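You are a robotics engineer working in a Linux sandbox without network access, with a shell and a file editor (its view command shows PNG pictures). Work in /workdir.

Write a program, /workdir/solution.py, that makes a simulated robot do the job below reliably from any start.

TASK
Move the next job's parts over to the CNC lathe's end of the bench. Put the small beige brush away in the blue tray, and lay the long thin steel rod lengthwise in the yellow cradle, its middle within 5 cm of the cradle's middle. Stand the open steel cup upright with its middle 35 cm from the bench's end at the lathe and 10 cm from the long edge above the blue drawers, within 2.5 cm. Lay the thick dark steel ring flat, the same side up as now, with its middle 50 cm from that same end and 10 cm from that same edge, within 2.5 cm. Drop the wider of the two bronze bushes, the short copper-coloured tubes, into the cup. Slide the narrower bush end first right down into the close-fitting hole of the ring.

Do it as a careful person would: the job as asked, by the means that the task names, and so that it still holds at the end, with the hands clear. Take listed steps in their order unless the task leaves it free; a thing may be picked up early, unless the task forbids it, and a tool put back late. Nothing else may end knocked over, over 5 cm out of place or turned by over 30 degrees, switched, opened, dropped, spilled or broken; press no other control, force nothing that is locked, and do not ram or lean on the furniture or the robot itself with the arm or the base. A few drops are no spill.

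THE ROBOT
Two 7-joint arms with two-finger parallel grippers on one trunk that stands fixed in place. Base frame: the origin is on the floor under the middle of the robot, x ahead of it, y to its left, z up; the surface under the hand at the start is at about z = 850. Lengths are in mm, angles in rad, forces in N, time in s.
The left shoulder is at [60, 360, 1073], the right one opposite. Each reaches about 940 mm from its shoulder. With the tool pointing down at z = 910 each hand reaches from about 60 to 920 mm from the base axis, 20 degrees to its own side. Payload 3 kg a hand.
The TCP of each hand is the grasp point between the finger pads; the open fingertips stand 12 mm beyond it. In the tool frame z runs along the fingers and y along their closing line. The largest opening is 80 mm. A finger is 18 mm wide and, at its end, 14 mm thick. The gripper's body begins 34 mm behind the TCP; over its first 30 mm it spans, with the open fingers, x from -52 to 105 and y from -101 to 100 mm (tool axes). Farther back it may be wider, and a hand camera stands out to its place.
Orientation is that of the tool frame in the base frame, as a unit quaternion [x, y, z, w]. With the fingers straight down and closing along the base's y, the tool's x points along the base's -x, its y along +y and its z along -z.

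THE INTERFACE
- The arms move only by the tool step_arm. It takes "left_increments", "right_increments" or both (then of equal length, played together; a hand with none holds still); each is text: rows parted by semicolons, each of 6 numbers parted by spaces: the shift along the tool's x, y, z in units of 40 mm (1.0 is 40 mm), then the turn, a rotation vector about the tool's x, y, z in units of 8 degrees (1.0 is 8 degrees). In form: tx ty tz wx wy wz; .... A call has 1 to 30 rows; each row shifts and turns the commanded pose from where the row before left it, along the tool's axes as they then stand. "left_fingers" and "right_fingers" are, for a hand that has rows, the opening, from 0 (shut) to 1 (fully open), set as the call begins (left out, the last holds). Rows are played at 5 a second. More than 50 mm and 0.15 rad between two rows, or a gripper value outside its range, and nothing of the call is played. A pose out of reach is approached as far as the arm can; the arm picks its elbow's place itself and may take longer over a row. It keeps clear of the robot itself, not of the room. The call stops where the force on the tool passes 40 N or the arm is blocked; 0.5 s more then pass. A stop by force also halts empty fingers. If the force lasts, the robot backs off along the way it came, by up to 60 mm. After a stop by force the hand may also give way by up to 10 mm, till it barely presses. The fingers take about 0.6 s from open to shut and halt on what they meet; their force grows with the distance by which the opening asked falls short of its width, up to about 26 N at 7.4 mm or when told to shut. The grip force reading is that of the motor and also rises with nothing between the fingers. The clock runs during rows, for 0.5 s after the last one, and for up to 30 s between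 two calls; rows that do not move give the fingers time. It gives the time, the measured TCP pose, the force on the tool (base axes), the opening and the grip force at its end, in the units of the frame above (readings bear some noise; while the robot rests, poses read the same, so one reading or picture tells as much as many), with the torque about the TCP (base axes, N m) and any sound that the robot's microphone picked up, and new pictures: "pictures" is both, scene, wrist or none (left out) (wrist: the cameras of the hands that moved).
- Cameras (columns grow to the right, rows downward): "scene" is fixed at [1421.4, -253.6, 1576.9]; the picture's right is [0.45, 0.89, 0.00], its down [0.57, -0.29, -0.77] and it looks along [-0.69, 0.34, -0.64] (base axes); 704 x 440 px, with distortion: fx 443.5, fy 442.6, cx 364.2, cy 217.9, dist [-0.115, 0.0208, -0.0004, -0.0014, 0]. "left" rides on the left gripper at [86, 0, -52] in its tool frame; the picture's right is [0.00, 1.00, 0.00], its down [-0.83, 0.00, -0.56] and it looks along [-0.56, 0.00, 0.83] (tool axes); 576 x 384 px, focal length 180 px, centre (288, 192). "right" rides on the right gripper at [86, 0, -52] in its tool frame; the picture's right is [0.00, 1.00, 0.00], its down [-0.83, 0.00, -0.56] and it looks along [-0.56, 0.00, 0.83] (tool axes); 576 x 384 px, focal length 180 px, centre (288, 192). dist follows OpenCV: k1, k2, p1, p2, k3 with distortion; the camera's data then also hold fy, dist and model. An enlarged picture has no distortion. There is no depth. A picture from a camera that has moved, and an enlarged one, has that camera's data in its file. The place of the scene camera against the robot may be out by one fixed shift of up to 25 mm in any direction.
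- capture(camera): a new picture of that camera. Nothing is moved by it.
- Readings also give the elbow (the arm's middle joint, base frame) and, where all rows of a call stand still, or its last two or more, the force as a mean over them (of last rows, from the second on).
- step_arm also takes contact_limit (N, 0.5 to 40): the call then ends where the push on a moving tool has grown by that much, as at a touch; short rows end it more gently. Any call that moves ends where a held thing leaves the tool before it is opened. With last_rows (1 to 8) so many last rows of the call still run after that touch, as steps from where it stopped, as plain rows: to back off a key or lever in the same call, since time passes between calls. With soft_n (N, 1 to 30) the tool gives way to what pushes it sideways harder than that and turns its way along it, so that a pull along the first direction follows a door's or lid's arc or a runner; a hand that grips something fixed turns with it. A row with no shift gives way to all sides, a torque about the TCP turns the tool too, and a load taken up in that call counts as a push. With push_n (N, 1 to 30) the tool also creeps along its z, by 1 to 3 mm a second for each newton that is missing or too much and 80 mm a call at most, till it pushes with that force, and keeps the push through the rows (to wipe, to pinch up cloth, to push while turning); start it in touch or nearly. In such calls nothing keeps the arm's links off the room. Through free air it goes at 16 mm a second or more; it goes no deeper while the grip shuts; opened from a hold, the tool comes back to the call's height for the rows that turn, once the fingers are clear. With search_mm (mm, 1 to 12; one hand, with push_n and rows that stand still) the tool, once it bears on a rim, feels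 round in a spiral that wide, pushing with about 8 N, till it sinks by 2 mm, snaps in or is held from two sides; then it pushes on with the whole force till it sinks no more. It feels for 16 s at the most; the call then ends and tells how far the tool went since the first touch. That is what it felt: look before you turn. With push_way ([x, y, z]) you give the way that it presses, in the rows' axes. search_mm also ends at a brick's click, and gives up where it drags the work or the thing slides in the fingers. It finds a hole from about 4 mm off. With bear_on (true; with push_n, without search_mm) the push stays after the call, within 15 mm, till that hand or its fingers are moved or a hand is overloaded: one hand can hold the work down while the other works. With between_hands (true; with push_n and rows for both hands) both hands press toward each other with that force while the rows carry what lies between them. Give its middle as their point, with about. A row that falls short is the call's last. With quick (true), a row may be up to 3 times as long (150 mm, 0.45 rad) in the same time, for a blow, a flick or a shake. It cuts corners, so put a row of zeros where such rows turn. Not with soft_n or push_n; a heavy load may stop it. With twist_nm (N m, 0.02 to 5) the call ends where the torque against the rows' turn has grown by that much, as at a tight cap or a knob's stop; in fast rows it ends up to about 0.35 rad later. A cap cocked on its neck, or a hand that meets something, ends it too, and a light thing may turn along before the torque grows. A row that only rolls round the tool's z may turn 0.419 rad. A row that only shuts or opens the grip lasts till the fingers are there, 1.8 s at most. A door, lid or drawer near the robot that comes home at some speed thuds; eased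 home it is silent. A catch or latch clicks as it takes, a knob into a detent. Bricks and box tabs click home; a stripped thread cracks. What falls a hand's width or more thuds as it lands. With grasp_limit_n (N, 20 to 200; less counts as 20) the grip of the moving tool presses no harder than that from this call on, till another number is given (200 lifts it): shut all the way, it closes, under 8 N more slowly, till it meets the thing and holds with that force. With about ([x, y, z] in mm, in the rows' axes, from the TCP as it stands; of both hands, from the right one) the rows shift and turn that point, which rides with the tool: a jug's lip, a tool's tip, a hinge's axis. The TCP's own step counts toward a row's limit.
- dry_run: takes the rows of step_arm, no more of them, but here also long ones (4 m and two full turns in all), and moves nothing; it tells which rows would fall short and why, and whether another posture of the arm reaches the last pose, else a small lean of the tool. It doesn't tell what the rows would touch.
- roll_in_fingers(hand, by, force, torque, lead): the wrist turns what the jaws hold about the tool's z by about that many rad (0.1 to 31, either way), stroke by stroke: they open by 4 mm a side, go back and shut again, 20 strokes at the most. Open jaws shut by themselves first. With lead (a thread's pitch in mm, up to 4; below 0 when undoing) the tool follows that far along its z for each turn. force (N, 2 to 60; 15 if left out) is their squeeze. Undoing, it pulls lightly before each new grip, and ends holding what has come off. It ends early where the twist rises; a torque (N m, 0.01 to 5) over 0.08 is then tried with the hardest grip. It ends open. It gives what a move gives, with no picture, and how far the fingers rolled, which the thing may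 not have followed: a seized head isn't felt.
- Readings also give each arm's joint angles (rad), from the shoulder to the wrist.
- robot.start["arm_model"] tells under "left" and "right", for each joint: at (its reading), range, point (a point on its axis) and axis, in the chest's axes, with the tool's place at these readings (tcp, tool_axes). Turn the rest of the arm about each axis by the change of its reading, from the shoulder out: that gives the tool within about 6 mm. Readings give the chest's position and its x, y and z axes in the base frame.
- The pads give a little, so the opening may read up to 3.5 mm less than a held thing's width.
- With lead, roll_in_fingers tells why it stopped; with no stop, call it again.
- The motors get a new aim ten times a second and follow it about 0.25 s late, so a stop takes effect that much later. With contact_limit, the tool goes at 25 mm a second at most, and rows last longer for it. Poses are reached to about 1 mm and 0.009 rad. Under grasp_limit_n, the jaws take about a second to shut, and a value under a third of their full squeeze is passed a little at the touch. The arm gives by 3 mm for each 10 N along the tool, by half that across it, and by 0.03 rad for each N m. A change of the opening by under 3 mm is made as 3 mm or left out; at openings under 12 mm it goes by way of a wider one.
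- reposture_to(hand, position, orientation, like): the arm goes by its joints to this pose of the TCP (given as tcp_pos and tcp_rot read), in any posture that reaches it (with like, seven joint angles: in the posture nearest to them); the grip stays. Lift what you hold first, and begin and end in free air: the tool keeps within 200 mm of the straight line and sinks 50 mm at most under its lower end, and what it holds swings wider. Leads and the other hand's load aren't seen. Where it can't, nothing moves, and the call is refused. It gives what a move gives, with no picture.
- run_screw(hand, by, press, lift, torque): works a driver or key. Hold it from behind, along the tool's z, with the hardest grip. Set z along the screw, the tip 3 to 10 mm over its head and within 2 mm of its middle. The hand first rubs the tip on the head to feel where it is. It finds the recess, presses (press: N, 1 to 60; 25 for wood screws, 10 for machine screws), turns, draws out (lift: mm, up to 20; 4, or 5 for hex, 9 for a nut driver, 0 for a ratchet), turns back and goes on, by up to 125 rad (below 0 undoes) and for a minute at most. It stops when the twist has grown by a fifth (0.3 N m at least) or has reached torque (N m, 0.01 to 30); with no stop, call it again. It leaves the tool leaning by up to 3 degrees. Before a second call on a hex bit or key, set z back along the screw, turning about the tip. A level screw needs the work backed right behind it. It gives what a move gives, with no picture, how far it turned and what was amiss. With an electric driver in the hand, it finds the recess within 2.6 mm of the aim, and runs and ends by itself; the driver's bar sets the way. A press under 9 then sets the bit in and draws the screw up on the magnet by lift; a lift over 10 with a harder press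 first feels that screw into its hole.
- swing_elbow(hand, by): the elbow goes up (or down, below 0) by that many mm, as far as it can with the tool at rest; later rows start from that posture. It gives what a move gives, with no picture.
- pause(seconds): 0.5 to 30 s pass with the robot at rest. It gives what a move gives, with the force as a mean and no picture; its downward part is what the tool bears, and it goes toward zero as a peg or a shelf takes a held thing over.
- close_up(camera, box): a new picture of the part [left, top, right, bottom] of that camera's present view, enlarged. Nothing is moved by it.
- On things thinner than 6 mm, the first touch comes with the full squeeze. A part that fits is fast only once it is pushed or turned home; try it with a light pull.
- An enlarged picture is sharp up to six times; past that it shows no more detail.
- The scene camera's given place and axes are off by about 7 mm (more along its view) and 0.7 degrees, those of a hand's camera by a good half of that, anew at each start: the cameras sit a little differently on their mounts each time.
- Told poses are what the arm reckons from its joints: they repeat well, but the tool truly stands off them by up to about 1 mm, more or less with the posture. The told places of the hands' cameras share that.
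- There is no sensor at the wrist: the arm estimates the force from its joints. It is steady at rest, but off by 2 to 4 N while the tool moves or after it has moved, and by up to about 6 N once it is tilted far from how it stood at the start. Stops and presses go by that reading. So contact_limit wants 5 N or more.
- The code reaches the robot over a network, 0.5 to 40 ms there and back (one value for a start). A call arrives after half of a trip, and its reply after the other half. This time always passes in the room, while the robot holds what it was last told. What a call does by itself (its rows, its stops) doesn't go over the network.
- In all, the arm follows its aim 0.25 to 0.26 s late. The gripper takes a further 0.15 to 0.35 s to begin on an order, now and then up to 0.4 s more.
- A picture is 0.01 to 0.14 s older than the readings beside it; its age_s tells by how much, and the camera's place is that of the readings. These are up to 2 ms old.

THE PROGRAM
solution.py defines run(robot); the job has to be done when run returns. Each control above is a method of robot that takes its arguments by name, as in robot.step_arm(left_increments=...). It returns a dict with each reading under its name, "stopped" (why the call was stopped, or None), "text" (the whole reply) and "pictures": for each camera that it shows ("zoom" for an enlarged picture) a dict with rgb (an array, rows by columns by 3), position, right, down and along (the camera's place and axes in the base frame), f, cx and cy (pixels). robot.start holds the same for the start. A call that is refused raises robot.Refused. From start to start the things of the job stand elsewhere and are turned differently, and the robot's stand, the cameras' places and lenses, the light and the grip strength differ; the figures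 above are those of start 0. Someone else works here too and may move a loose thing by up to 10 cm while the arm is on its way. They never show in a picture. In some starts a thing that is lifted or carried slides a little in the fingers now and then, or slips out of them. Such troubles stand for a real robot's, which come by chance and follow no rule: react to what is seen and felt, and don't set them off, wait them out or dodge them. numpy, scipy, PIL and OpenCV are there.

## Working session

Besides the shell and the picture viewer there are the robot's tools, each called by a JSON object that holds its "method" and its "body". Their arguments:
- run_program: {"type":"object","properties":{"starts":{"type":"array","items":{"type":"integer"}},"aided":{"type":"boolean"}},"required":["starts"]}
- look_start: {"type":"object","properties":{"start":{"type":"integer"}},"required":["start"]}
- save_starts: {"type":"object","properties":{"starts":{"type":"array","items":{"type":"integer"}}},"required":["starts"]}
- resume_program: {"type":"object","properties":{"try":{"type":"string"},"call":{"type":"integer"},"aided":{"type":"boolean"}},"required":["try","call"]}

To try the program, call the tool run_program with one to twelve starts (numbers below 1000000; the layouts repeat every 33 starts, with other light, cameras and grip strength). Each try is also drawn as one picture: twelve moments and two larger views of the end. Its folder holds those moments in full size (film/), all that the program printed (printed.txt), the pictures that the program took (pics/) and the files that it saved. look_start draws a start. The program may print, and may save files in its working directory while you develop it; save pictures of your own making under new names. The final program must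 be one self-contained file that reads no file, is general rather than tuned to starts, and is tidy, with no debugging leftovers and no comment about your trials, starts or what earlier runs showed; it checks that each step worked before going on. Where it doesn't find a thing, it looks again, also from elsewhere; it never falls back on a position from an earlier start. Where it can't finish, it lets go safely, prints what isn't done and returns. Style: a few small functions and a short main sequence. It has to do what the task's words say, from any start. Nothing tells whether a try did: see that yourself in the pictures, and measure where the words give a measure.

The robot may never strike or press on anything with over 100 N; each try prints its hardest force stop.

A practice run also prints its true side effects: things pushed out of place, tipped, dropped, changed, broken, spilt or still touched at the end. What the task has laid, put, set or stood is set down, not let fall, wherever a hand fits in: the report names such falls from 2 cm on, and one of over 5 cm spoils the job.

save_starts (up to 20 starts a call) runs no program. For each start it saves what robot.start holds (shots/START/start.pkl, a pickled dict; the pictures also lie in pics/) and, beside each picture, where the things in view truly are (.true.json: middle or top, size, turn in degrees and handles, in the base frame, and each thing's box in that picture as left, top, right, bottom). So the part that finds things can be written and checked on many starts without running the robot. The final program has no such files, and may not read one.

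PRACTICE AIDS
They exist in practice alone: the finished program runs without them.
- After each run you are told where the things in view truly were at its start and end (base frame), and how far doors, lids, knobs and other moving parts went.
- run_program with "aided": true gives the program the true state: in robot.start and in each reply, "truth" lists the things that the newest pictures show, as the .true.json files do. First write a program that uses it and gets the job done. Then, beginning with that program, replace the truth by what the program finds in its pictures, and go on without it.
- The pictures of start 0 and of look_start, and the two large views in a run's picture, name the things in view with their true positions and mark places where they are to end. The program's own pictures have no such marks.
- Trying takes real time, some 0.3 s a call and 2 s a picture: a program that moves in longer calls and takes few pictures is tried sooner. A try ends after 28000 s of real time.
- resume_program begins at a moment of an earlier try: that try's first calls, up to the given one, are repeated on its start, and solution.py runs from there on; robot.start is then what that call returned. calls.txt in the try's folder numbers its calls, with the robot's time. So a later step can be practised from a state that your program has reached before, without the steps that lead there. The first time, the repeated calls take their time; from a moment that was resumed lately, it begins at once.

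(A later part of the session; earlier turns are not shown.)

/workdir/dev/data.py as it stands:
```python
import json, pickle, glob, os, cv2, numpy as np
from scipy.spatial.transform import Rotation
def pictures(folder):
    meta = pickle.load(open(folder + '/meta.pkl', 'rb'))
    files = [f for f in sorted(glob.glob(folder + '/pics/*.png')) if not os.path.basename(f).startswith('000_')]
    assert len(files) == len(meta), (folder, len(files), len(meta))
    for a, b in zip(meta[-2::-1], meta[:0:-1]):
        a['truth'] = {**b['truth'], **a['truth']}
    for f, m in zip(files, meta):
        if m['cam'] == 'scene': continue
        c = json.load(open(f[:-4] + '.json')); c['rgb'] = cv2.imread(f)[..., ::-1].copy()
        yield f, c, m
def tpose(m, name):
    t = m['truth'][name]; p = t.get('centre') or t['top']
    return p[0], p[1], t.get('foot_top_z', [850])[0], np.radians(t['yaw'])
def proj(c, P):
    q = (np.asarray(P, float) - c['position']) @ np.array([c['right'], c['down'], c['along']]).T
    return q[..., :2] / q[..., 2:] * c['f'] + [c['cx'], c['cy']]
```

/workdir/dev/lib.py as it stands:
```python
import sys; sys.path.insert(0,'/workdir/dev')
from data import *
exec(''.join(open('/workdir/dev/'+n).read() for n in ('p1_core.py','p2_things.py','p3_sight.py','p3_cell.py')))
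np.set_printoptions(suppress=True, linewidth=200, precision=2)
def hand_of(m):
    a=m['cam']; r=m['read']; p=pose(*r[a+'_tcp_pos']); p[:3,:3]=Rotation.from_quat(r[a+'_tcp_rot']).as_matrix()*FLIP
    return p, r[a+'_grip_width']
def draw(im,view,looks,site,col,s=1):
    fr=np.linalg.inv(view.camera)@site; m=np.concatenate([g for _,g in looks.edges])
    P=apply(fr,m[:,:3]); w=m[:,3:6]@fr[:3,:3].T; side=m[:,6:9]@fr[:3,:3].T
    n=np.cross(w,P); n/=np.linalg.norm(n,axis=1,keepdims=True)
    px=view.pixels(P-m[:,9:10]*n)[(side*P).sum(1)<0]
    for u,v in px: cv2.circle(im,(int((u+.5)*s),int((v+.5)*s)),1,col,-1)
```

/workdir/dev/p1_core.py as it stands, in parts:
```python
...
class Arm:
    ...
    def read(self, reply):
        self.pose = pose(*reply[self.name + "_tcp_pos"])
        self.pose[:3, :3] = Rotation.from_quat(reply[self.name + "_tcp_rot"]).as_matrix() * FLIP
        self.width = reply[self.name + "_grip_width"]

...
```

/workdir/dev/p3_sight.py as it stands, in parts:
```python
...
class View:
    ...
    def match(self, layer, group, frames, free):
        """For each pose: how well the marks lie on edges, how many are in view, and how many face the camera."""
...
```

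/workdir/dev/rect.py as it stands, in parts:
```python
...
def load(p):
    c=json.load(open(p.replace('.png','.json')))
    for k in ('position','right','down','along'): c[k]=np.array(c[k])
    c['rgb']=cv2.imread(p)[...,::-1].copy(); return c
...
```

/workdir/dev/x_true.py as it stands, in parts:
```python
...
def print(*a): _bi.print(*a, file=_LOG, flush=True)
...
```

```bash
cd /workdir/dev && cat p3_cell.py; cat hooks.py; cat log.sh; cat ed.py
```

```text
# ---------------------------------------------------------------- the cell

class Cell:
    """The two arms, and what their cameras have shown of the bench."""
    HOSTS = {"wide bush": "cup", "narrow bush": "ring"}

    def __init__(self, robot):
        self.robot, self.rng = robot, np.random.default_rng(0)
        self.arms = self.left, self.right = Arm(robot, "left"), Arm(robot, "right")
        self.things = {thing.name: thing for thing in make_things()}
        self.looks = make_looks()
        self.corner = None      # of the bench at the lathe: x runs from the long edge, y from the end
        self.tracks = []

    def others(self, thing):
        return [other for other in self.things.values() if other is not thing and other.pose is not None]

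    def go(self, arm, goal, **options):
        """Takes an empty hand to a pose, with the other arm out of the way."""
        for other in self.arms:
            if other is not arm and apart(other.pose, other.rest) > 20:
                other.travel(other.rest)
        arm.travel(goal, **options)

    def view(self, arm):
        picture = self.robot.capture(camera=arm.name)["pictures"][arm.name]
        return View(picture, arm.pose, arm.width, arm.camera_error)

    def level(self, thing, sites):
        """The height of what would bear a thing at each site."""
        level = np.full(len(sites), BENCH)
        for other in self.others(thing):
            if other.name in ("cradle", "tray"):
                local = apply(np.linalg.inv(other.pose), sites[:, :3, 3])
                level[(np.abs(local[:, :2]) < other.blocks[0][2:4]).all(1)] += other.floor
        return level

    def possible(self, thing, sites):
        """Which sites lie on the bench, at the right height, and near where the thing was."""
        corner = (500, -680) if self.corner is None else self.corner[:2, 3]
        good = (np.abs(sites[:, :2, 3] - corner - [260, 770]) < [270, 620]).all(1)
        good &= np.abs(sites[:, 2, 3] - self.level(thing, sites)) < 1
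        return good if thing.lost else good & (apart(sites, thing.pose) < 170)

    def expect(self, thing, site):
        """Notes where a thing should have come to rest."""
        x, y, _, yaw = numbers(site)[:4]
        thing.pose, thing.track = pose(x, y, self.level(thing, site[None])[0], yaw if thing.turns <= 2 else 0), []

    def fit_near(self, view, thing):
        """The pose near a thing's last one that fits the picture best, and its score."""
        looks = replace(self.looks[thing.name], enough=0.36 if thing.name == "cradle" else 0.6)
        if thing.pose is None or view.score(looks, thing.pose[None])[1][0] < 0.7 * looks.enough:
            return None, 0
        site, score = view.settle(looks, thing.pose[None], self.rng, 15, pull=0.002)
        return (site, score) if score > 0.4 and apart(site, thing.pose) < 25 else (None, 0)

    def fit_anywhere(self, view, thing):
        """The same for all poses that the thing may have come to."""
        looks = self.looks[thing.name]
        sites = view.guesses(looks, BENCH + np.array([0, 0, 4, 10]), 30000, self.rng)
        sites = sites[self.possible(thing, sites)]
        if not len(sites):
            return None, 0
        site, score = view.settle(looks, sites[np.argsort(-view.score(looks, sites, 3)[0])[:200]], self.rng)
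        if thing.name == "rod":
            site, score = view.settle(looks, site @ poses(np.arange(-120, 121, 3), 0, 0, [0, np.pi]), self.rng, 15)
        return (site, score) if self.possible(thing, site[None])[0] else (None, 0)

    def fit_sunk(self, view, bush, host):
        """The same for a bush that is in the cup or the ring, where only its top shows."""
        play, heights = (np.arange(-7, 7.1, 0.7), host.floor) if host.floor else ([-1, 0, 1], np.arange(-3, 28, 0.5))
        sites = pose(*host.pose[:3, 3]) @ poses(play, play, heights)
        looks = self.looks[bush.name]
        scores = view.score(replace(looks, edges=looks.edges[:2]), sites)[0]
        return sites[scores.argmax()], scores.max()

    def locate(self, view, thing):
        """The pose in which the picture shows a thing, with its score; that is 0 if it doesn't show."""
        found = [self.fit_near(view, thing)]
        if found[-1][1] < 0.62:
            site, score = self.fit_anywhere(view, thing)
            found += [(site, score)] if score > max(0.48, found[-1][1] + 0.05) else []
        host = self.things.get(self.HOSTS.get(thing.name))
        if host and host.pose is not None:
            site, score = self.fit_sunk(view, thing, host)
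            if score > 0.4 and (score > found[-1][1] or apart(found[-1][0], host.pose) < 40):
                found += [(site, score)]
        site, score = found[-1]
        return (site, score) if score and view.distance(site) < 520 else (None, 0)

    def look(self, arm, expected=None, held=None, grasp=None):
        """Takes a picture and notes where it shows things; an expected thing that doesn't show is lost."""
        view = self.view(arm)
        if held:
            view.hide(arm.pose @ np.linalg.inv(grasp), held.box())
        if expected:
            expected.lost = True
        seen = {}
        for thing in self.things.values():
            site, score = (None, 0) if thing is held else self.locate(view, thing)
            if score and not self.mistaken(view, thing, site, score) and not self.known_better(view, thing, site):
                self.note(arm, view, thing, site, score)
                seen[thing] = score
        self.calibrate()
        for thing in seen:
            thing.pose = pose(*view.shift(arm.camera_error, apply(thing.pose, thing.top()))) @ thing.pose
        self.scores = {thing.name: round(float(score), 2) for thing, score in seen.items()}
        return seen

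    def mistaken(self, view, thing, site, score):
        """Whether the other bush fits better in the place of this one."""
        return thing.name in self.HOSTS and apart(site, thing.pose if thing.pose is not None else pose()) > 15 and any(
            view.settle(self.looks[name], site[None], self.rng, 8)[1] > score for name in self.HOSTS if name != thing.name)

    def known_better(self, view, thing, site):
        """Whether a long thing has been seen at about this site from nearer by."""
        distance = view.distance(site)
        return (thing.turns <= 2 and not thing.lost and distance > 1.3 * thing.seen_from
                and apart(site, thing.pose) < distance / 7)

    def note(self, arm, view, thing, site, score):
        """Keeps a sighting; those of round things also serve to calibrate the cameras."""
        if thing.pose is None or apart(site, thing.pose) > 20:
            thing.track = []
        if thing.turns > 2:
            site = pose(*site[:3, 3])
        elif thing.turns == 2 and thing.pose is not None and site[:2, 0] @ thing.pose[:2, 0] < 0:
            site = site @ pose(yaw=np.pi)
        thing.pose, thing.lost, thing.seen_from = site, False, view.distance(site)
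        if thing.turns > 2 and score > 0.5 and site[2, 3] == BENCH:
            if not thing.track:
                self.tracks.append(thing.track)
            top = apply(site, thing.top())
            ray = apply(np.linalg.inv(view.camera), top)[0]
            doubt = 0.4 + 0.003 * (ray @ ray) / (view.camera[2, 3] - top[0, 2])
            thing.track.append((self.arms.index(arm), view.told, ray, top[0, 2], doubt))

    def calibrate(self):
        """Finds the cameras' errors with which all sightings of each round thing agree best."""
        tracks = [[np.array(part) for part in zip(*track)] for track in self.tracks if len(track) > 1]
        scale = np.array([2.2, 2.2, 5, 0.004, 0.004, 0.004])

        def misfits(errors):
            mounts = np.array([mount(error * scale) for error in errors.reshape(2, 6)])
            out = [errors]
            for arm, told, ray, z, doubt in tracks:
                camera = told @ mounts[arm]
                ray = np.einsum("nij,nj->ni", camera[:, :3, :3], ray)
                place = camera[:, :2, 3] + ray[:, :2] * ((z - camera[:, 2, 3]) / ray[:, 2])[:, None]
                out.append(((place - np.average(place, 0, doubt ** -2)) / doubt[:, None]).ravel())
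            return np.concatenate(out)
        errors = least_squares(misfits, np.ravel([arm.camera_error / scale for arm in self.arms]), loss="soft_l1").x
        self.left.camera_error, self.right.camera_error = errors.reshape(2, 6) * scale

    def survey(self):
        """Looks at the bench from several heights and sides, and finds its corner."""
        for arm, lookouts in ((self.left, [(630, 420, 1090, 0), (640, 150, 1000, 1.1), (630, 150, 1090, -0.3), (640, 150, 1000, -1.7)]),
                              (self.right, [(640, 0, 1000, 1.9), (630, -20, 1090, 0.3), (640, 0, 1000, -1.1)])):
            for lookout in lookouts:
                self.go(arm, pose(*lookout), opening=80)
                self.look(arm)
        for lookout in ((630, -300, 1070, 0), (640, -320, 1030, -0.5), (600, -280, 1110, -0.2)):
            self.go(self.right, pose(*lookout))
            view, looks = self.view(self.right), self.looks["corner"]
            site, score = view.settle(looks, poses(np.arange(440, 680, 3), np.arange(-760, -440, 5), BENCH), self.rng, 10)
            if score > 0.55:
                self.corner, self.scores = site, score
                return
        raise Trouble("the bench's end was not found")

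    def find(self, thing):
        """Looks for a lost thing: where it last was, then all along the bench."""
        places = [] if thing.pose is None else [(*thing.pose[:2, 3], z, turn) for z, turn in ((1010, 0), (1040, 1.4), (1000, -1.2))]
        places += [(x, y, 1050, turn) for turn in (0, 1.2) for y in (-250, 0, 200, 400, 600) for x in (620, 780)]
        for x, y, z, turn in places:
            if not thing.lost:
                return
            arm = min(self.arms, key=lambda arm: np.hypot(*(arm.shoulder[:2] - [x, y])))
            way = np.array([x, max(y, self.corner[1, 3] + 280)]) - arm.shoulder[:2]
            self.go(arm, pose(*(arm.shoulder[:2] + way * min(1, 700 / np.hypot(*way))), z,
                              np.arctan2(way[1], way[0]) - arm.side * turn), opening=80)
            self.look(arm)
        if thing.lost:
            raise Trouble(f"the {thing.name} was not found")

# ---- development harness
import pickle as _pk, time as _tm, builtins as _bi
_NAMES = {"yellow cradle": "cradle", "bush tray": "tray", "small hand brush": "brush", "long drift": "rod", "steel housing": "cup",
          "ring gauge": "ring", "large bronze bush": "wide bush", "small bronze bush": "narrow bush", "bench front strip": "strip"}
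_LOG = open('log.txt', 'w')
np.set_printoptions(suppress=True, linewidth=200)
def print(*a, **k):
    _bi.print(*a, file=_LOG, flush=True)
    if a and str(a[0]).startswith(('Not done', '!!', 'Trying')): _bi.print(*a)
class _Spy:
    def __init__(s, robot):
        s.r = robot; s.start = robot.start; s.Refused = robot.Refused; s.n = 0; s.meta = []; s.truth = {}; s.last = robot.start
        s.note(robot.start)
    def note(s, r):
        for t in r.get('truth', []):
            if t['name'] in _NAMES: s.truth[_NAMES[t['name']]] = {k: t[k] for k in t if k not in ('name', 'box')}
    def __getattr__(s, name):
        f = getattr(s.r, name)
        def g(**k):
            r = f(**k); s.n += 1; s.note(r)
            if 'left_tcp_pos' in r: s.last = r
            for c, p in r.get('pictures', {}).items():
                s.meta.append(dict(n=s.n, cam=k.get('camera', c), kind=c, truth=dict(s.truth), seen=[_NAMES.get(t['name']) for t in r.get('truth', [])],
                                   read={a: b for a, b in s.last.items() if a.endswith(('_pos', '_rot', '_width'))}))
            if r.get('stopped'):
                a = 'left' if 'left_increments' in k else 'right'
                print('      [%d] stop' % s.n, r[a + '_tcp_pos'], r[a + '_ft_force'], r[a + '_grip_width'], r['stopped'][:110])
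            if name == 'step_arm':
                extra = [l for l in r['text'].split('\n') if 'sound' in l or 'heard' in l or 'thud' in l]
                if extra: print('      [%d]' % s.n, extra)
            return r
        return g
def _true(n):
    t = SPY.truth.get(n)
    if t:
        p = t.get('centre') or t['top']
        return pose(p[0], p[1], t.get('foot_top_z', [850])[0], np.radians(t['yaw'])), t.get('tilt', 0), p
    return None, 0, None
_look = Cell.look
def _look2(self, arm, expected=None, held=None, grasp=None):
    seen = _look(self, arm, expected, held, grasp)
    out = []
    for th in self.things.values():
        T, tilt, c = _true(th.name)
        tag = th.name[:4]
        if th is held:
            if T is not None: out.append('HELD %s tilt %s w %.1f' % ((np.linalg.inv(arm.pose) @ np.r_[c, 1] - np.linalg.inv(grasp) @ np.r_[th.top()[0] / 2, 1])[:3].round(1), tilt, arm.width))
        elif T is None:
            if th is expected: out.append('%s %s %s' % (tag.upper(), self.scores.get(th.name), numbers(th.pose)[:4].round(1)))
        elif th.pose is not None:
            e = numbers(np.linalg.inv(T) @ th.pose); bad = np.linalg.norm(e[:3]) > 12 or (th.turns < 3 and abs(wrap(e[3] * th.turns)) > .2)
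            if th is expected or bad: out.append('%s %s %s%s' % (tag.upper() if th is expected else tag, self.scores.get(th.name), e[:3 if th.turns > 2 else 4].round(1), ' tilt %s' % tilt if tilt else ''))
    print('    [%d] look %s' % (SPY.n, arm.name[0]), ' | '.join(out))
    return seen
Cell.look = _look2
_survey = Cell.survey
def _survey2(self):
    _survey(self); p = SPY.truth.get('strip', {}).get('top')
    print('corner', numbers(self.corner)[[0, 1, 3]].round(3), self.scores, p and (p[0] - 123, p[1] - 700))
Cell.survey = _survey2
_run = run
def run(robot):
    global SPY
    SPY = spy = _Spy(robot)
    t0 = _tm.time(); c0 = _tm.process_time()
    try:
        _run(spy)
    finally:
        if 'truth' in robot.start:
            spy.capture(camera='scene')
            print('END', {k: (v.get('centre') or v['top'], v['yaw'], v.get('tilt')) for k, v in spy.truth.items()})
        print('real', round(_tm.time() - t0), 'cpu', round(_tm.process_time() - c0))
        _pk.dump(spy.meta, open('meta.pkl', 'wb'))
#!/bin/bash
sed -e 's/stopped in row [0-9]* (\(.\)[a-z]* hand): /\1 /; s/the force on the tool changed by as much.*/touch/; s/; the commanded.*//' "$@" | cut -c1-${W:-200}
def sub(f, a, b, n=1):
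    f = '/workdir/dev/' + f
    s = open(f).read(); assert s.count(a) == n, (f, a, s.count(a)); open(f, 'w').write(s.replace(a, b))
def span(f, a, b, new):
    f = '/workdir/dev/' + f
    s = open(f).read(); assert s.count(a) == 1, (f, a, s.count(a)); i = s.index(a); j = s.index(b, i) if b else len(s)
    open(f, 'w').write(s[:i] + new + s[j:])
```

```bash
cd /workdir/dev && cat x_true.py x_ins2.py; cat errs.py; ls ../runs | tail -40
```

```text
# ---- truth-based cell for experiments
import builtins as _bi
_NAMES = {"yellow cradle": "cradle", "bush tray": "tray", "small hand brush": "brush", "long drift": "rod", "steel housing": "cup",
          "ring gauge": "ring", "large bronze bush": "wide bush", "small bronze bush": "narrow bush"}
_LOG = open('log.txt', 'w'); np.set_printoptions(suppress=True, linewidth=200)
def print(*a): _bi.print(*a, file=_LOG, flush=True)
class TrueCell(Cell):
    def look(self, arm=None, expected=None, held=None, grasp=None):
        for t in self.robot.pause(seconds=0.5)['truth']:
            p = t.get('centre') or t.get('top')
            if t['name'] == 'bench front strip': self.corner = pose(p[0] - 123, p[1] - 700, BENCH)
            if t['name'] == 'yellow cradle seat': t = dict(t, name='yellow cradle')
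            if t['name'] in _NAMES:
                th = self.things[_NAMES[t['name']]]; th.tilt = t.get('tilt', 0); th.centre = np.array(p); th.lost = False
                if th is not held: th.pose = pose(p[0], p[1], t.get('foot_top_z', [850])[0], np.radians(t['yaw']) if th.turns < 3 else 0)

def attempt(arm, grasp, mouth, side, kind):
    at = lambda shift, depth, lean: mouth @ dipped(side, shift, depth, lean) @ grasp
    if kind[0] == 'P':
        arm.move(at(-3, -12, 18), step=15, contact_limit=10)
        touch = 8 - lower(arm, at(-3, 8, 18), step=2.5)
        k = np.arange(25)
        arm.follow(at(np.interp(k, [0, 7, 21], [-3, 1.5, 4]), touch + np.interp(k, [0, 7, 18, 24], [0, 1.5, 2.5, 6]), np.interp(k, [7, 21], [18, 0])))
    else:
        d = {'S': 2.2, 'M': 3.2}[kind[0]]
        arm.move(at(-7, -8, 22), step=15, contact_limit=10)
        k = np.arange(31)
        arm.follow(at(np.interp(k, [5, 13, 28], [-7, 2.5, 4.5]), np.interp(k, [0, 5, 27, 30], [-8, d, d, d + 2]), np.interp(k, [13, 27], [22, 0])))
    return lower(arm, raised(arm.pose, (mouth @ grasp)[2, 3] - 15 - arm.pose[2, 3]), step=3)

def wiggle(arm, deep):
    k = np.arange(17)
    arm.follow(arm.pose @ pose(3.5 * np.sin(k * np.pi / 4)), push_n=5)
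    return arm.pose[2, 3] - deep

def run(robot):
    cell = TrueCell(robot); cell.look(); bush, ring = cell.things['narrow bush'], cell.things['ring']
    rng = np.random.default_rng(int(robot.start['left_tcp_pos'][0] * 10))
    goal = bush_in(bush, ring, None); kinds = KINDS; k0 = rng.integers(len(kinds))
    for trial in range(N):
        kind = kinds[(trial + k0) % len(kinds)]
        cell.look()
        if bush.tilt > 10 or ring.pose[2, 3] > 852: print('end', bush.tilt); break
        move = plan(cell, goal)
        if move is None: print('no plan'); break
        arm, grasp, hand, g = move
        if g is not goal: shift(cell, *move); continue
        hand = pose(*bush.pose[:3, 3], numbers(hand)[3] + rng.uniform(-.3, .3)) @ grasp
        try:
            cell.go(arm, raised(hand, 60), opening=50); cell.look()
            if apart(hand, bush.pose) > 4: continue
            arm.move(hand, step=15); arm.grip(0); w0 = arm.width
            if abs(w0 - 31) > 3: arm.grip(50); continue
            for _ in range(2):
                if 'f' in kind and arm.width > 30.6:
                    arm.grip(38); arm.move(arm.pose @ pose(yaw=0.25)); arm.grip(0)
            arm.rise(955)
            cost, h, side = best_dip(cell, arm, grasp, goal)
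            arm.move(raised(h, 50), step=25); cell.look(held=bush)
            if not arm.holds(): arm.grip(50); arm.rise(980); continue
            e = rng.normal(size=2) * 1.1; w1 = arm.width
            mouth = pose(*ring.pose[:2, 3], 875, numbers(h)[3]) @ pose(*e); r0 = ring.pose.copy()
            net = (np.linalg.inv(arm.pose) @ np.r_[bush.centre, 1])[:2] + e
            gap = attempt(arm, grasp, mouth, side, kind); cell.look(held=bush)
            out = ['R', kind, arm.name[0], side, net.round(1), 'w', w0, w1, arm.width, 'gap %.1f' % gap, 'tilt', bush.tilt, 'moved %.0f' % apart(ring.pose, r0)]
            deep = (mouth @ grasp)[2, 3] - 15
            if gap > 6:
                gap = wiggle(arm, deep); cell.look(held=bush); out += ['| wiggle %.1f' % gap, bush.tilt, arm.width]
            print(*out)
            arm.move(raised(arm.pose, 22 - gap), step=5); cell.look(held=bush)
            if ring.pose[2, 3] > 851:
                print('ring lifted'); lower(arm, raised(arm.pose, -30)); arm.grip(50); break
            arm.rise(955); set_down(cell, arm, grasp, aside(cell, bush)); arm.rise(950)
        except Trouble as t:
            print('trouble', t); arm.grip(50); arm.rise(980)
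    for arm in cell.arms: arm.rise(1000)
KINDS = ['P', 'S', 'M', 'Pf', 'Sf', 'Mf']; N = 19
import sys,re; sys.path.insert(0,'dev')
from lib import *
for d in sys.argv[1:]:
    M={m['n']:m for m in pickle.load(open(d+'/meta.pkl','rb'))}; out=[]; last=[]
    for l in open(d+'/log.txt'):
        g=re.match(r'\s+\[(\d+)\] look',l)
        if g:
            m=M[int(g[1])]; hand=pose(yaw=numbers(hand_of(m)[0])[3])
            def err(tag,name):
                k=re.search(tag+r' [\d.]+ \[([^]]*)\]',l)
                if k: return (hand[:2,:2].T@pose(*tpose(m,name))[:2,:2]@np.array(k[1].split(),float)[:2]).round(1)
            if 'NARR' in l and 'HELD' not in l: last=last[-1:]+[err('NARR','narrow bush')]
            if 'RING' in l and 'HELD' in l: out=[m['cam'][0],'bush',*last,'ring',err('RING','ring'),'held',re.search(r'HELD (\[.*?\] tilt \d+ w [\d.]+)',l)[1]]
        if 'slide touch' in l: print(d[-3:],*out,l.strip()[12:])
006_start1
006_start10
006_start13
006_start19
007_start1
007_start10
007_start13
007_start19
008_start35
008_start37
008_start38
008_start39
008_start40
008_start41
008_start42
008_start44
008_start47
008_start48
008_start49
008_start51
009_start68
009_start70
009_start72
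009_start73
010_start72
011_start68
012_start66
012_start67
012_start69
012_start71
012_start74
012_start75
012_start76
012_start77
013_start76
014_start68
014_start69
014_start74
014_start77
015_start76
```

```bash
cd /workdir/dev && cat x_ins.py | sed -n 14,62p; grep -l "search_mm" ../runs/*/solution.py 2>/dev/null | head; ls ../runs/014_start68; ls ../runs | head -30 | tr '\n' ' '
```

```text
        arm.follow(path)
    else:
        path = at(shift, d0 + 0 * k, ang)
        arm.follow(path, push_n=5)
    d1 = -(np.linalg.inv(mouth) @ arm.pose @ np.linalg.inv(grasp))[2, 3]
    print('     F', round(d0, 1), round(d1, 1), SPY.last[arm.name+'_ft_force'])
    return raised(arm.pose, d1 - 15), (round(d0, 1), round(d1, 1))

def run(robot):
    cell = Cell(robot); bush, ring = cell.things['narrow bush'], cell.things['ring']
    bush.grasps = grasps(0, 0, 26.5, (0,))
    rng = np.random.default_rng(int(robot.start['left_tcp_pos'][0]))
    def goals(): return pose(*ring.pose[:2, 3], BENCH + 25)[None], np.zeros(1)
    cell.find(ring); held = False
    for trial in range(12):
        for k in range(4):
            if held: break
            cell.find(bush)
            arm, grasp, hand, sites = plan(cell, bush, goals)
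            held = pick(cell, arm, bush, grasp, hand)
            if held:
                hand = carry(cell, arm, bush, grasp, goals); held = hand is not None
        yaw = numbers(hand)[3]
        cell.update({'truth': robot.pause(seconds=0.5)['truth']})
        r0 = ring.pose.copy(); e = rng.normal(size=2) * 1.0
        mouth = pose(*(ring.pose[:2, 3] + e), BENCH + 25, yaw)
        kind = ['P12', 'F12', 'P18', 'F18'][trial % 4]
        t0 = SPY.last['t']; note = ''
        if True:
            deep, note = tilted(arm, grasp, mouth, kind)
            gap = lower(arm, deep, step=3) if arm.pose[2,3] > deep[2,3] + 1 else arm.pose[2,3] - deep[2,3]
        else:
            arm.move(raised(mouth @ grasp, 5), step=15)
            deep = raised(mouth @ grasp, -15)
            gap = lower(arm, deep, step=2)
            if gap > 5:
                arm.play(np.zeros((5, 6)), push_n=8 if kind == 'search3' else 12, search_mm=int(kind[-1]))
                note = [l[-90:] for l in SPY.last['text'].split('\n') if 'first touch' in l or 'gave up' in l or 'felt' in l], SPY.last['text'].split('\n')[-1][:100]
                gap = arm.pose[2, 3] - deep[2, 3]
        cell.update({'truth': robot.pause(seconds=0.5)['truth']})
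        print('!!', arm.name[0], kind, e.round(1), 'gap %.1f' % gap, 'w', arm.width, 'tilt', bush.tilt, 'ring moved', (ring.pose - r0)[:2, 3], 'dt %.0f' % (SPY.last['t'] - t0), *note)
        arm.move(raised(arm.pose, 8 + 15 - min(gap, 15)), step=6)
        cell.update({'truth': robot.pause(seconds=0.5)['truth']})
        if bush.tilt > 2 or not arm.holds(bush):
            print('!! regrasp; tilt', bush.tilt, arm.width)
            if arm.holds(bush):
                sp = free_sites(cell, bush); arm.rise(960)
                h = carry(cell, arm, bush, grasp, lambda: sp); set_down(cell, arm, bush, h)
            held = False
../runs/004_start1/solution.py
../runs/005_start0/solution.py
../runs/005_start3/solution.py
../runs/006_start1/solution.py
../runs/006_start10/solution.py
../runs/006_start13/solution.py
../runs/006_start19/solution.py
../runs/007_start1/solution.py
../runs/007_start10/solution.py
../runs/007_start13/solution.py
calls.txt
film
film.png
log.txt
pics
printed.txt
solution.py
002_start0 003_start0 004_start1 005_start0 005_start3 006_start1 006_start10 006_start13 006_start19 007_start1 007_start10 007_start13 007_start19 008_start35 008_start37 008_start38 008_start39 008_start40 008_start41 008_start42 008_start44 008_start47 008_start48 008_start49 008_start51 009_start68 009_start70 009_start72 009_start73 010_start72 
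```

```bash
cd /workdir && for s in 68 69 74 77; do echo == $s; cut -c1-150 runs/014_start$s/log.txt | grep -v "^ " | head -24; done
```

```text
== 68
R Mf l -1 [-0.3  3.4] w 31.7 31.2 31.2 gap -0.6 tilt 1 moved 1
R P l -1 [-0.3  1.9] w 31.0 31.0 30.4 gap 12.4 tilt 4 moved 3 | wiggle 12.1 4 30.2
ring lifted
== 69
R P l 1 [-0.4  0.6] w 31.0 31.0 30.2 gap -2.5 tilt 1 moved 2
R S l 1 [-0.3 -1.6] w 30.6 30.6 30.2 gap -0.4 tilt 1 moved 3
R M l 1 [-1.2  0.7] w 30.6 30.6 30.2 gap 8.9 tilt 2 moved 4 | wiggle 1.1 2 30.2
R Pf l 1 [ 2.5 -0.7] w 31.7 30.2 30.2 gap 15.0 tilt 0 moved 3 | wiggle 10.5 0 30.2
R Sf l 1 [-1.1 -0.1] w 31.3 31.7 31.7 gap -0.3 tilt 0 moved 4
R Mf l 1 [1.1 1. ] w 30.2 30.2 30.2 gap 0.1 tilt 0 moved 5
R P l 1 [0.1 2.9] w 31.7 31.7 31.7 gap 0.3 tilt 0 moved 6
R S l 1 [-0.4 -0.8] w 30.2 30.2 30.2 gap -0.2 tilt 0 moved 4
R M l 1 [-0.   0.2] w 31.7 31.7 31.7 gap -0.3 tilt 0 moved 4
R Pf l 1 [-1.   0.7] w 31.7 30.2 30.2 gap 1.0 tilt 0 moved 3
R Sf l 1 [-0.7 -2. ] w 31.7 31.0 31.0 gap -0.4 tilt 0 moved 3
R Mf l 1 [0.1 1. ] w 31.0 30.2 30.2 gap -0.5 tilt 1 moved 5
R P l 1 [ 1.3 -0.8] w 31.0 31.0 30.2 gap 7.6 tilt 3 moved 4 | wiggle 2.6 2 30.2
R S l 1 [1.3 2.1] w 31.3 31.3 31.3 gap 0.1 tilt 0 moved 6
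R M l 1 [0.1 1. ] w 31.0 31.0 31.0 gap 14.8 tilt 1 moved 4 | wiggle 10.3 6 30.2
R Pf l 1 [ 0.2 -0.1] w 31.0 30.2 30.2 gap -0.4 tilt 1 moved 4
R Sf l 1 [-0.3  1.4] w 31.3 31.7 31.7 gap 0.2 tilt 0 moved 5
R Mf l 1 [-2.1  0.6] w 31.0 31.7 31.7 gap -0.9 tilt 0 moved 5
R P l 1 [1.9 0.3] w 31.3 31.3 31.3 gap 0.1 tilt 0 moved 4
== 74
R Pf l 1 [-1.2 -2.6] w 30.3 30.3 30.3 gap 12.6 tilt 1 moved 2 | wiggle -3.4 1 30.3
R Sf l 1 [ 1.3 -1.3] w 31.6 30.3 30.3 gap -0.6 tilt 0 moved 4
R Mf l 1 [-2.1 -2. ] w 30.9 30.3 30.3 gap 0.1 tilt 0 moved 2
R P l 1 [-0.3 -0.5] w 31.3 31.3 30.3 gap 0.2 tilt 1 moved 1
R S l 1 [-2.1  0.4] w 30.3 30.3 30.3 gap -0.2 tilt 0 moved 5
R M l 1 [-0.9 -0.2] w 31.6 31.6 31.6 gap -0.4 tilt 1 moved 4
R Pf l 1 [ 0.7 -1.1] w 31.6 30.3 30.3 gap -0.4 tilt 0 moved 4
R Sf l 1 [ 0.5 -1.4] w 31.6 30.9 30.3 gap 3.7 tilt 2 moved 2
R Mf l 1 [-0.2 -2.9] w 31.6 30.3 30.3 gap -0.3 tilt 0 moved 1
R P l 1 [-0.3 -1.1] w 30.3 30.3 30.3 gap 0.7 tilt 0 moved 3
R S l 1 [ 0.4 -1.9] w 30.3 30.3 30.3 gap -0.1 tilt 0 moved 4
R M l 1 [0.3 1.7] w 31.6 31.6 31.6 gap 0.1 tilt 0 moved 6
R Pf l 1 [0.7 1.2] w 31.6 30.3 30.3 gap 0.3 tilt 0 moved 6
R Sf l 1 [-0.6  0.2] w 30.3 30.3 30.3 gap -0.2 tilt 0 moved 5
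R Mf l 1 [-1.5 -2.1] w 30.3 30.3 30.3 gap 0.3 tilt 0 moved 2
R P l -1 [ 1.2 -0.2] w 30.3 30.3 30.3 gap -0.5 tilt 0 moved 4
R S l 1 [-2.3 -2.7] w 31.3 31.3 31.3 gap 14.4 tilt 2 moved 2 | wiggle 13.2 7 30.9
R M l 1 [0.9 0. ] w 31.3 31.3 31.3 gap -0.3 tilt 0 moved 4
R Pf l -1 [-0.7 -1.3] w 31.6 30.9 30.3 gap 4.4 tilt 3 moved 4
== 77
R P l -1 [-1.4 -0.4] w 31.0 31.0 30.4 gap 0.8 tilt 0 moved 4
R S l -1 [-0.3 -0.2] w 31.0 31.0 30.4 gap 14.5 tilt 0 moved 0 | wiggle 14.5 0 30.4
R M l -1 [-1.2  0.9] w 31.7 31.7 31.7 gap 15.1 tilt 0 moved 1 | wiggle 14.9 0 31.7
R Pf l -1 [ 0.8 -1.5] w 30.4 30.4 30.4 gap 0.8 tilt 0 moved 4
R Sf l -1 [-0.8 -1.1] w 30.4 30.4 30.4 gap 15.2 tilt 1 moved 0 | wiggle 15.2 1 30.4
R Mf l -1 [-0.1  0.1] w 30.7 31.4 31.4 gap 15.1 tilt 0 moved 0 | wiggle 15.1 0 31.4
R P l -1 [ 1.4 -0.2] w 31.0 31.0 30.4 gap 1.3 tilt 0 moved 4
R S l -1 [0.4 0.5] w 30.7 30.7 30.4 gap 14.8 tilt 2 moved 0 | wiggle 14.7 2 30.4
R M l -1 [ 0.2 -1.2] w 31.7 31.7 31.7 gap 14.8 tilt 2 moved 0 | wiggle 14.8 2 31.7
R Pf l -1 [2. 2.] w 31.0 31.7 31.7 gap 13.8 tilt 1 moved 2 | wiggle 1.7 1 31.7
R Sf l -1 [-2.3  0.5] w 30.4 30.4 30.4 gap 14.6 tilt 2 moved 0 | wiggle 14.6 2 30.4
R Mf l -1 [-0.8  1.7] w 31.0 31.7 31.7 gap 15.2 tilt 2 moved 0 | wiggle 15.5 2 31.7
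R P l -1 [-0.1  0.3] w 31.4 31.4 31.4 gap 0.0 tilt 2 moved 4
R S l -1 [ 1.7 -0.2] w 31.0 31.0 31.0 gap 16.1 tilt 3 moved 0 | wiggle 15.9 3 31.0
R M l -1 [-0.5 -0.6] w 30.7 30.7 30.4 gap 15.4 tilt 3 moved 0 | wiggle 15.5 3 30.4
R Pf l -1 [-1.7  0.5] w 31.4 31.7 31.7 gap 14.1 tilt 2 moved 1 | wiggle 9.8 2 31.7
R Sf l -1 [-0.1  1.4] w 31.0 30.4 30.4 gap 15.7 tilt 3 moved 0 | wiggle 15.6 3 30.4
R Mf l -1 [0.3 0.9] w 31.7 31.0 31.0 gap 15.5 tilt 2 moved 0 | wiggle 15.6 2 31.0
R P l -1 [-1.1 -0.9] w 31.4 31.4 31.4 gap -0.7 tilt 0 moved 2
```

```bash
cd /workdir && for d in runs/009_* runs/012_*; do echo "== $d"; grep -B3 "lost on the way\|does not go in\|in the way" $d/log.txt | grep "stop\|Trying\|thud" | dev/log.sh | cut -c1-150; done
```

```text
== runs/009_start68
      [146] stop [616.2, -105.6, 903.3] [0.7, -0.3, 1.6] 31.5 l touch
      [149] stop [620.5, -102.0, 898.0] [2.1, 1.1, 0.4] 31.5 l touch
Trying again, as the narrow bush does not go in.
      [169] stop [613.0, -105.7, 903.2] [0.7, 0.3, 1.5] 31.4 l touch
      [172] stop [615.7, -103.2, 900.2] [-0.5, -0.9, 2.1] 30.8 l touch
Trying again, as the narrow bush does not go in.
== runs/009_start70
== runs/009_start72
== runs/009_start73
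      [34] stop [763.3, -114.5, 951.3] [0.2, -1.2, 2.0] 0.0 l the held thing left the tool
Trying again, as the brush was lost on the way.
      [206] stop [688.1, 17.9, 945.5] [0.2, -1.6, 2.1] 0.0 l the held thing left the tool
Trying again, as the ring was lost on the way.
== runs/012_start66
== runs/012_start67
      [91] stop [593.3, -34.9, 948.5] [0.1, 0.0, -0.9] 45.6 r the held thing left the tool
Trying again, as the cup was lost on the way.
== runs/012_start69
== runs/012_start71
      [153] stop [632.0, 0.2, 954.3] [-0.2, -0.1, -0.5] 21.7 r the held thing left the tool
Trying again, as the wide bush was lost on the way.
== runs/012_start74
      [136] stop [614.6, -103.5, 904.1] [3.2, -2.5, 1.3] 31.3 l touch
      [139] stop [617.9, -100.7, 902.1] [3.8, -0.6, -0.4] 30.3 l touch
Trying again, as the narrow bush does not go in.
== runs/012_start75
      [27] stop [723.7, -115.2, 953.9] [-0.4, -0.2, -0.1] 0.0 r the held thing left the tool
Trying again, as the brush was lost on the way.
      [65] stop [677.9, 120.8, 953.4] [0.9, 1.5, -1.5] 0.0 l the held thing left the tool
Trying again, as the brush was lost on the way.
      [117] stop [683.3, 394.3, 924.2] [1.8, 1.4, -1.0] 0.0 l the held thing left the tool
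Trying again, as the rod was lost on the way.
== runs/012_start76
      [45] stop [804.5, 121.0, 953.7] [0.3, -0.1, 0.6] 0.0 l the held thing left the tool
Trying again, as the brush was lost on the way.
      [131] stop [561.1, 91.6, 940.6] [-0.5, 1.1, 0.9] 0.0 r the held thing left the tool
Trying again, as the ring was lost on the way.
      [178] stop [618.5, -144.2, 903.2] [-1.1, 0.7, 0.5] 31.3 r touch
      [181] stop [621.8, -148.5, 902.3] [-0.2, 1.2, 1.8] 30.9 r touch
Trying again, as the narrow bush does not go in.
== runs/012_start77
```

View /workdir/runs/012_start76/film.png

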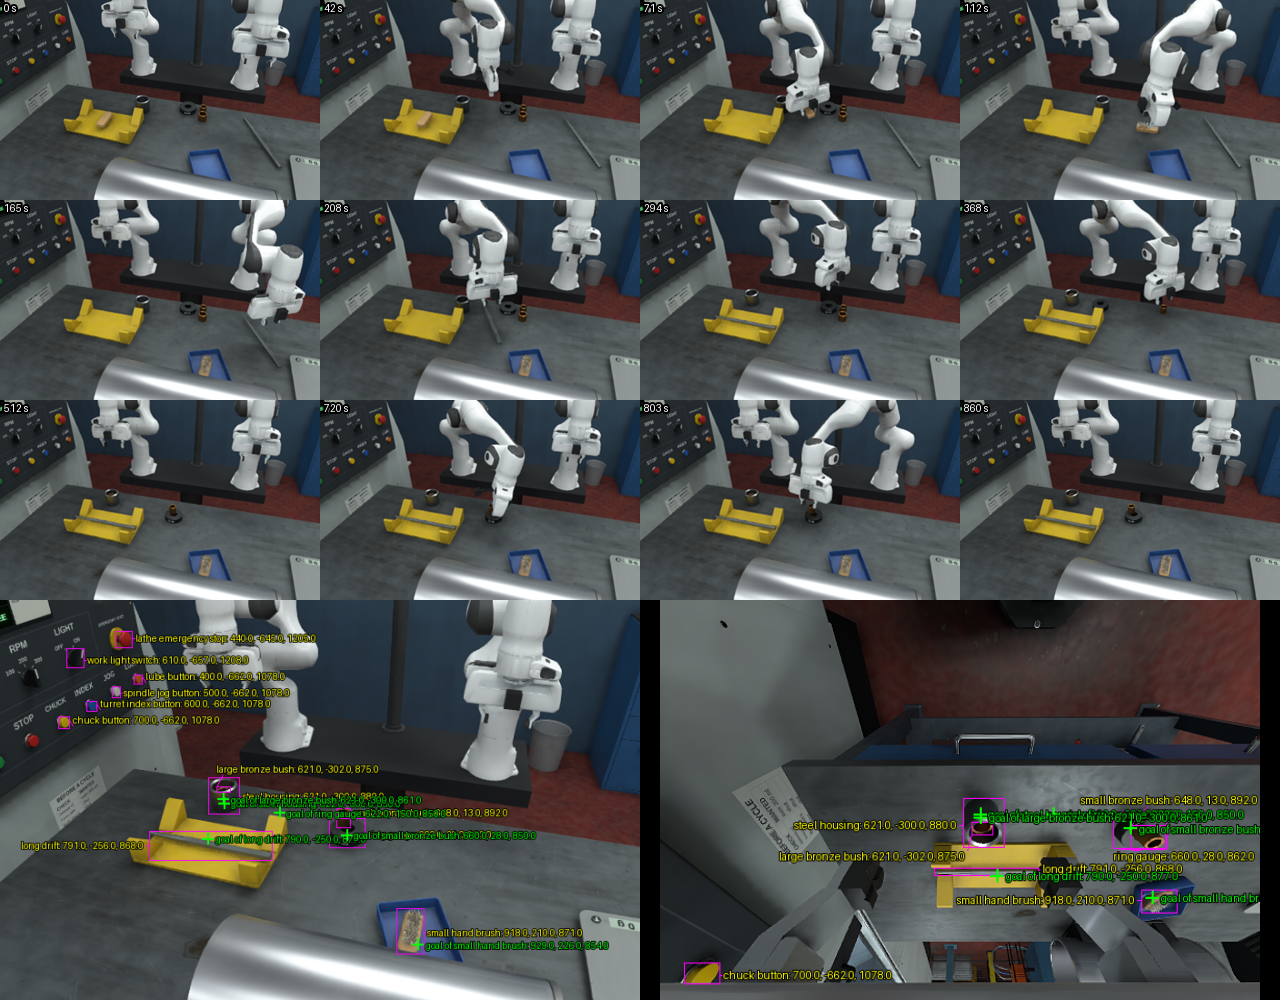

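```bash
cd /workdir && W=170 dev/log.sh runs/012_start76/log.txt | sed -n 8,42p
```

```text
corner [ 521.    -649.302    0.   ] 0.715093156441176 (522.0, -650.0)
brush right relay [ 801.72 -249.84  888.5    -0.04   -0.     -0.  ] [13.   0.  28.5  0.  -0.  -0. ]
    [20] look r BRUS 0.82 [-0.6 -1.2  0.   0. ]
    [22] look r BRUS 0.82 [-0.5 -0.9  0.   0. ]
    [28] look r HELD [-0.6 -0.1 -1. ] tilt 0 w 35.4
      [30] stop [680.7, 9.1, 879.3] [-0.1, 1.8, 0.7] 35.4 r touch
      [31] stop [679.7, 9.1, 879.1] [0.0, 2.0, 0.0] 35.4 r touch
   set down gap 0.6
    [35] look r BRUS 0.81 [-0.6 -0.5  0.   0. ]
brush left direct [681.47   9.56 878.03  -2.36  -0.37  -0.37] [-14.75   0.    28.03   0.     0.52  -0.  ]
    [38] look l BRUS 0.76 [ 0.  -1.3  0.   0. ]
    [40] look l BRUS 0.82 [ 1.1 -0.6  0.   0. ]
      [45] stop [804.5, 121.0, 953.7] [0.3, -0.1, 0.6] 0.0 l the held thing left the tool
Trying again, as the brush was lost on the way.
    [48] look l BRUS None [  5.2 -83.5   0.   -2.7] tilt 180
    [50] look l 
brush left direct [723.1   77.64 878.25  -1.47  -0.04   0.38] [27.31  0.   28.25  0.   -0.38 -0.  ]
    [52] look l BRUS 0.68 [-1.7  0.8  0.   3.1] tilt 180
    [54] look l BRUS 0.46 [-3.   0.2  0.   3.1] tilt 180
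    [60] look l TRAY 0.81 [0.7 1.6 0.  3.1] | HELD [-2.8 -0.4 -2.4] tilt 180 w 35.0
      [62] stop [888.5, 210.5, 882.7] [0.3, -0.8, 0.4] 35.0 l touch
   set down gap 0.5
    [67] look l BRUS 0.47 [-2.3 -0.1  0.   3.1] tilt 180
rod left relay [737.49 420.36 864.     0.48  -0.    -0.  ] [-28.     0.    14.     3.14  -0.    -0.  ]
    [71] look l ROD 0.5 [-1.2  1.7  0.  -0. ]
    [73] look l ROD 0.55 [-1.5  1.5  0.  -0. ]
   rod level 0.49 3
    [80] look l HELD [-2.1  0.6  0. ] tilt 0 w 17.7
      [82] stop [715.4, 34.0, 863.9] [0.8, -0.1, -2.5] 17.7 l touch
      [83] stop [715.4, 33.9, 863.9] [0.7, -0.2, -3.1] 17.7 l touch
   set down gap -0.1
    [87] look l ROD 0.52 [-1.9  1.3  0.   0. ]
rod right direct [715.55  32.88 864.     0.52  -0.    -0.  ] [-28.     0.    14.     3.14  -0.    -0.  ]
    [90] look r ROD 0.47 [-1.4  0.9  0.  -0. ]
    [92] look r ROD 0.57 [-1.9  0.5  0.  -0. ]
```

```bash
cd /workdir && cat > dev/slips.py <<'E'
import sys,re; sys.path.insert(0,'dev')
from lib import *
for d in sys.argv[1:]:
    M=pickle.load(open(d+'/meta.pkl','rb')); L=open(d+'/log.txt').read().split('\n')
    for i,l in enumerate(L):
        if 'left the tool' in l:
            n=int(re.search(r'\[(\d+)\]',l)[1]); stop=re.search(r'stop (\[.*?\])',l)[1]
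            head=[x for x in L[:i] if re.match(r'\w[\w ]* (left|right) (direct|relay)',x)][-1]; name=re.match(r'(.*?) (left|right)',head)[1]
            a=[m for m in M if m['n']<n][-1]['truth'][name]; b=[m for m in M if m['n']>n][0]['truth'][name]
            print(d[-10:],name,head.split('[')[1][:22],'stop',stop,'| from',a['centre'],a['yaw'],'to',b['centre'],b['yaw'],b.get('tilt'))
E
python3 dev/slips.py runs/009_start73 runs/012_*
```

```text
09_start73 brush  762.79 -115.49  887.7 stop [763.3, -114.5, 951.3] | from [790.0, -126.0, 877.0] -21.0 to [787.0, -127.0, 877.0] -16.0 0
09_start73 ring 687.02  17.38 869.5    stop [688.1, 17.9, 945.5] | from [700.0, 40.0, 862.0] -90.0 to [659.0, -27.0, 862.0] -61.0 0
12_start67 cup 593.16 -35.72 890.5    stop [593.3, -34.9, 948.5] | from [593.0, -34.0, 880.0] 121.0 to [593.0, -35.0, 880.0] 121.0 0
12_start71 wide bush 630.35  -0.06 880.5    stop [632.0, 0.2, 954.3] | from [630.0, 0.0, 867.0] 114.0 to [630.0, -3.0, 867.0] 102.0 0
12_start75 brush  784.83 -192.42  888.5 stop [723.7, -115.2, 953.9] | from [790.0, -200.0, 877.0] 0.0 to [747.0, -144.0, 877.0] 9.0 0
12_start75 brush 547.25  86.52 877.76   stop [677.9, 120.8, 953.4] | from [573.0, 100.0, 867.0] 29.0 to [692.0, 129.0, 867.0] -177.0 0
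12_start75 rod 681.91 394.98 864.     stop [683.3, 394.3, 924.2] | from [670.0, 420.0, 858.0] 117.0 to [669.0, 421.0, 858.0] 117.0 0
12_start76 brush 681.47   9.56 878.03   stop [804.5, 121.0, 953.7] | from [671.0, 0.0, 867.0] 44.0 to [725.0, 104.0, 867.0] 95.0 180
12_start76 rod 715.55  32.88 864.     stop [789.6, -227.0, 907.9] | from [790.0, -261.0, 957.0] -90.0 to [791.0, -256.0, 868.0] -90.0 0
12_start76 ring 559.69  89.75 869.5    stop [561.1, 91.6, 940.6] | from [583.0, 78.0, 862.0] 98.0 to [574.0, 80.0, 862.0] 101.0 0
```

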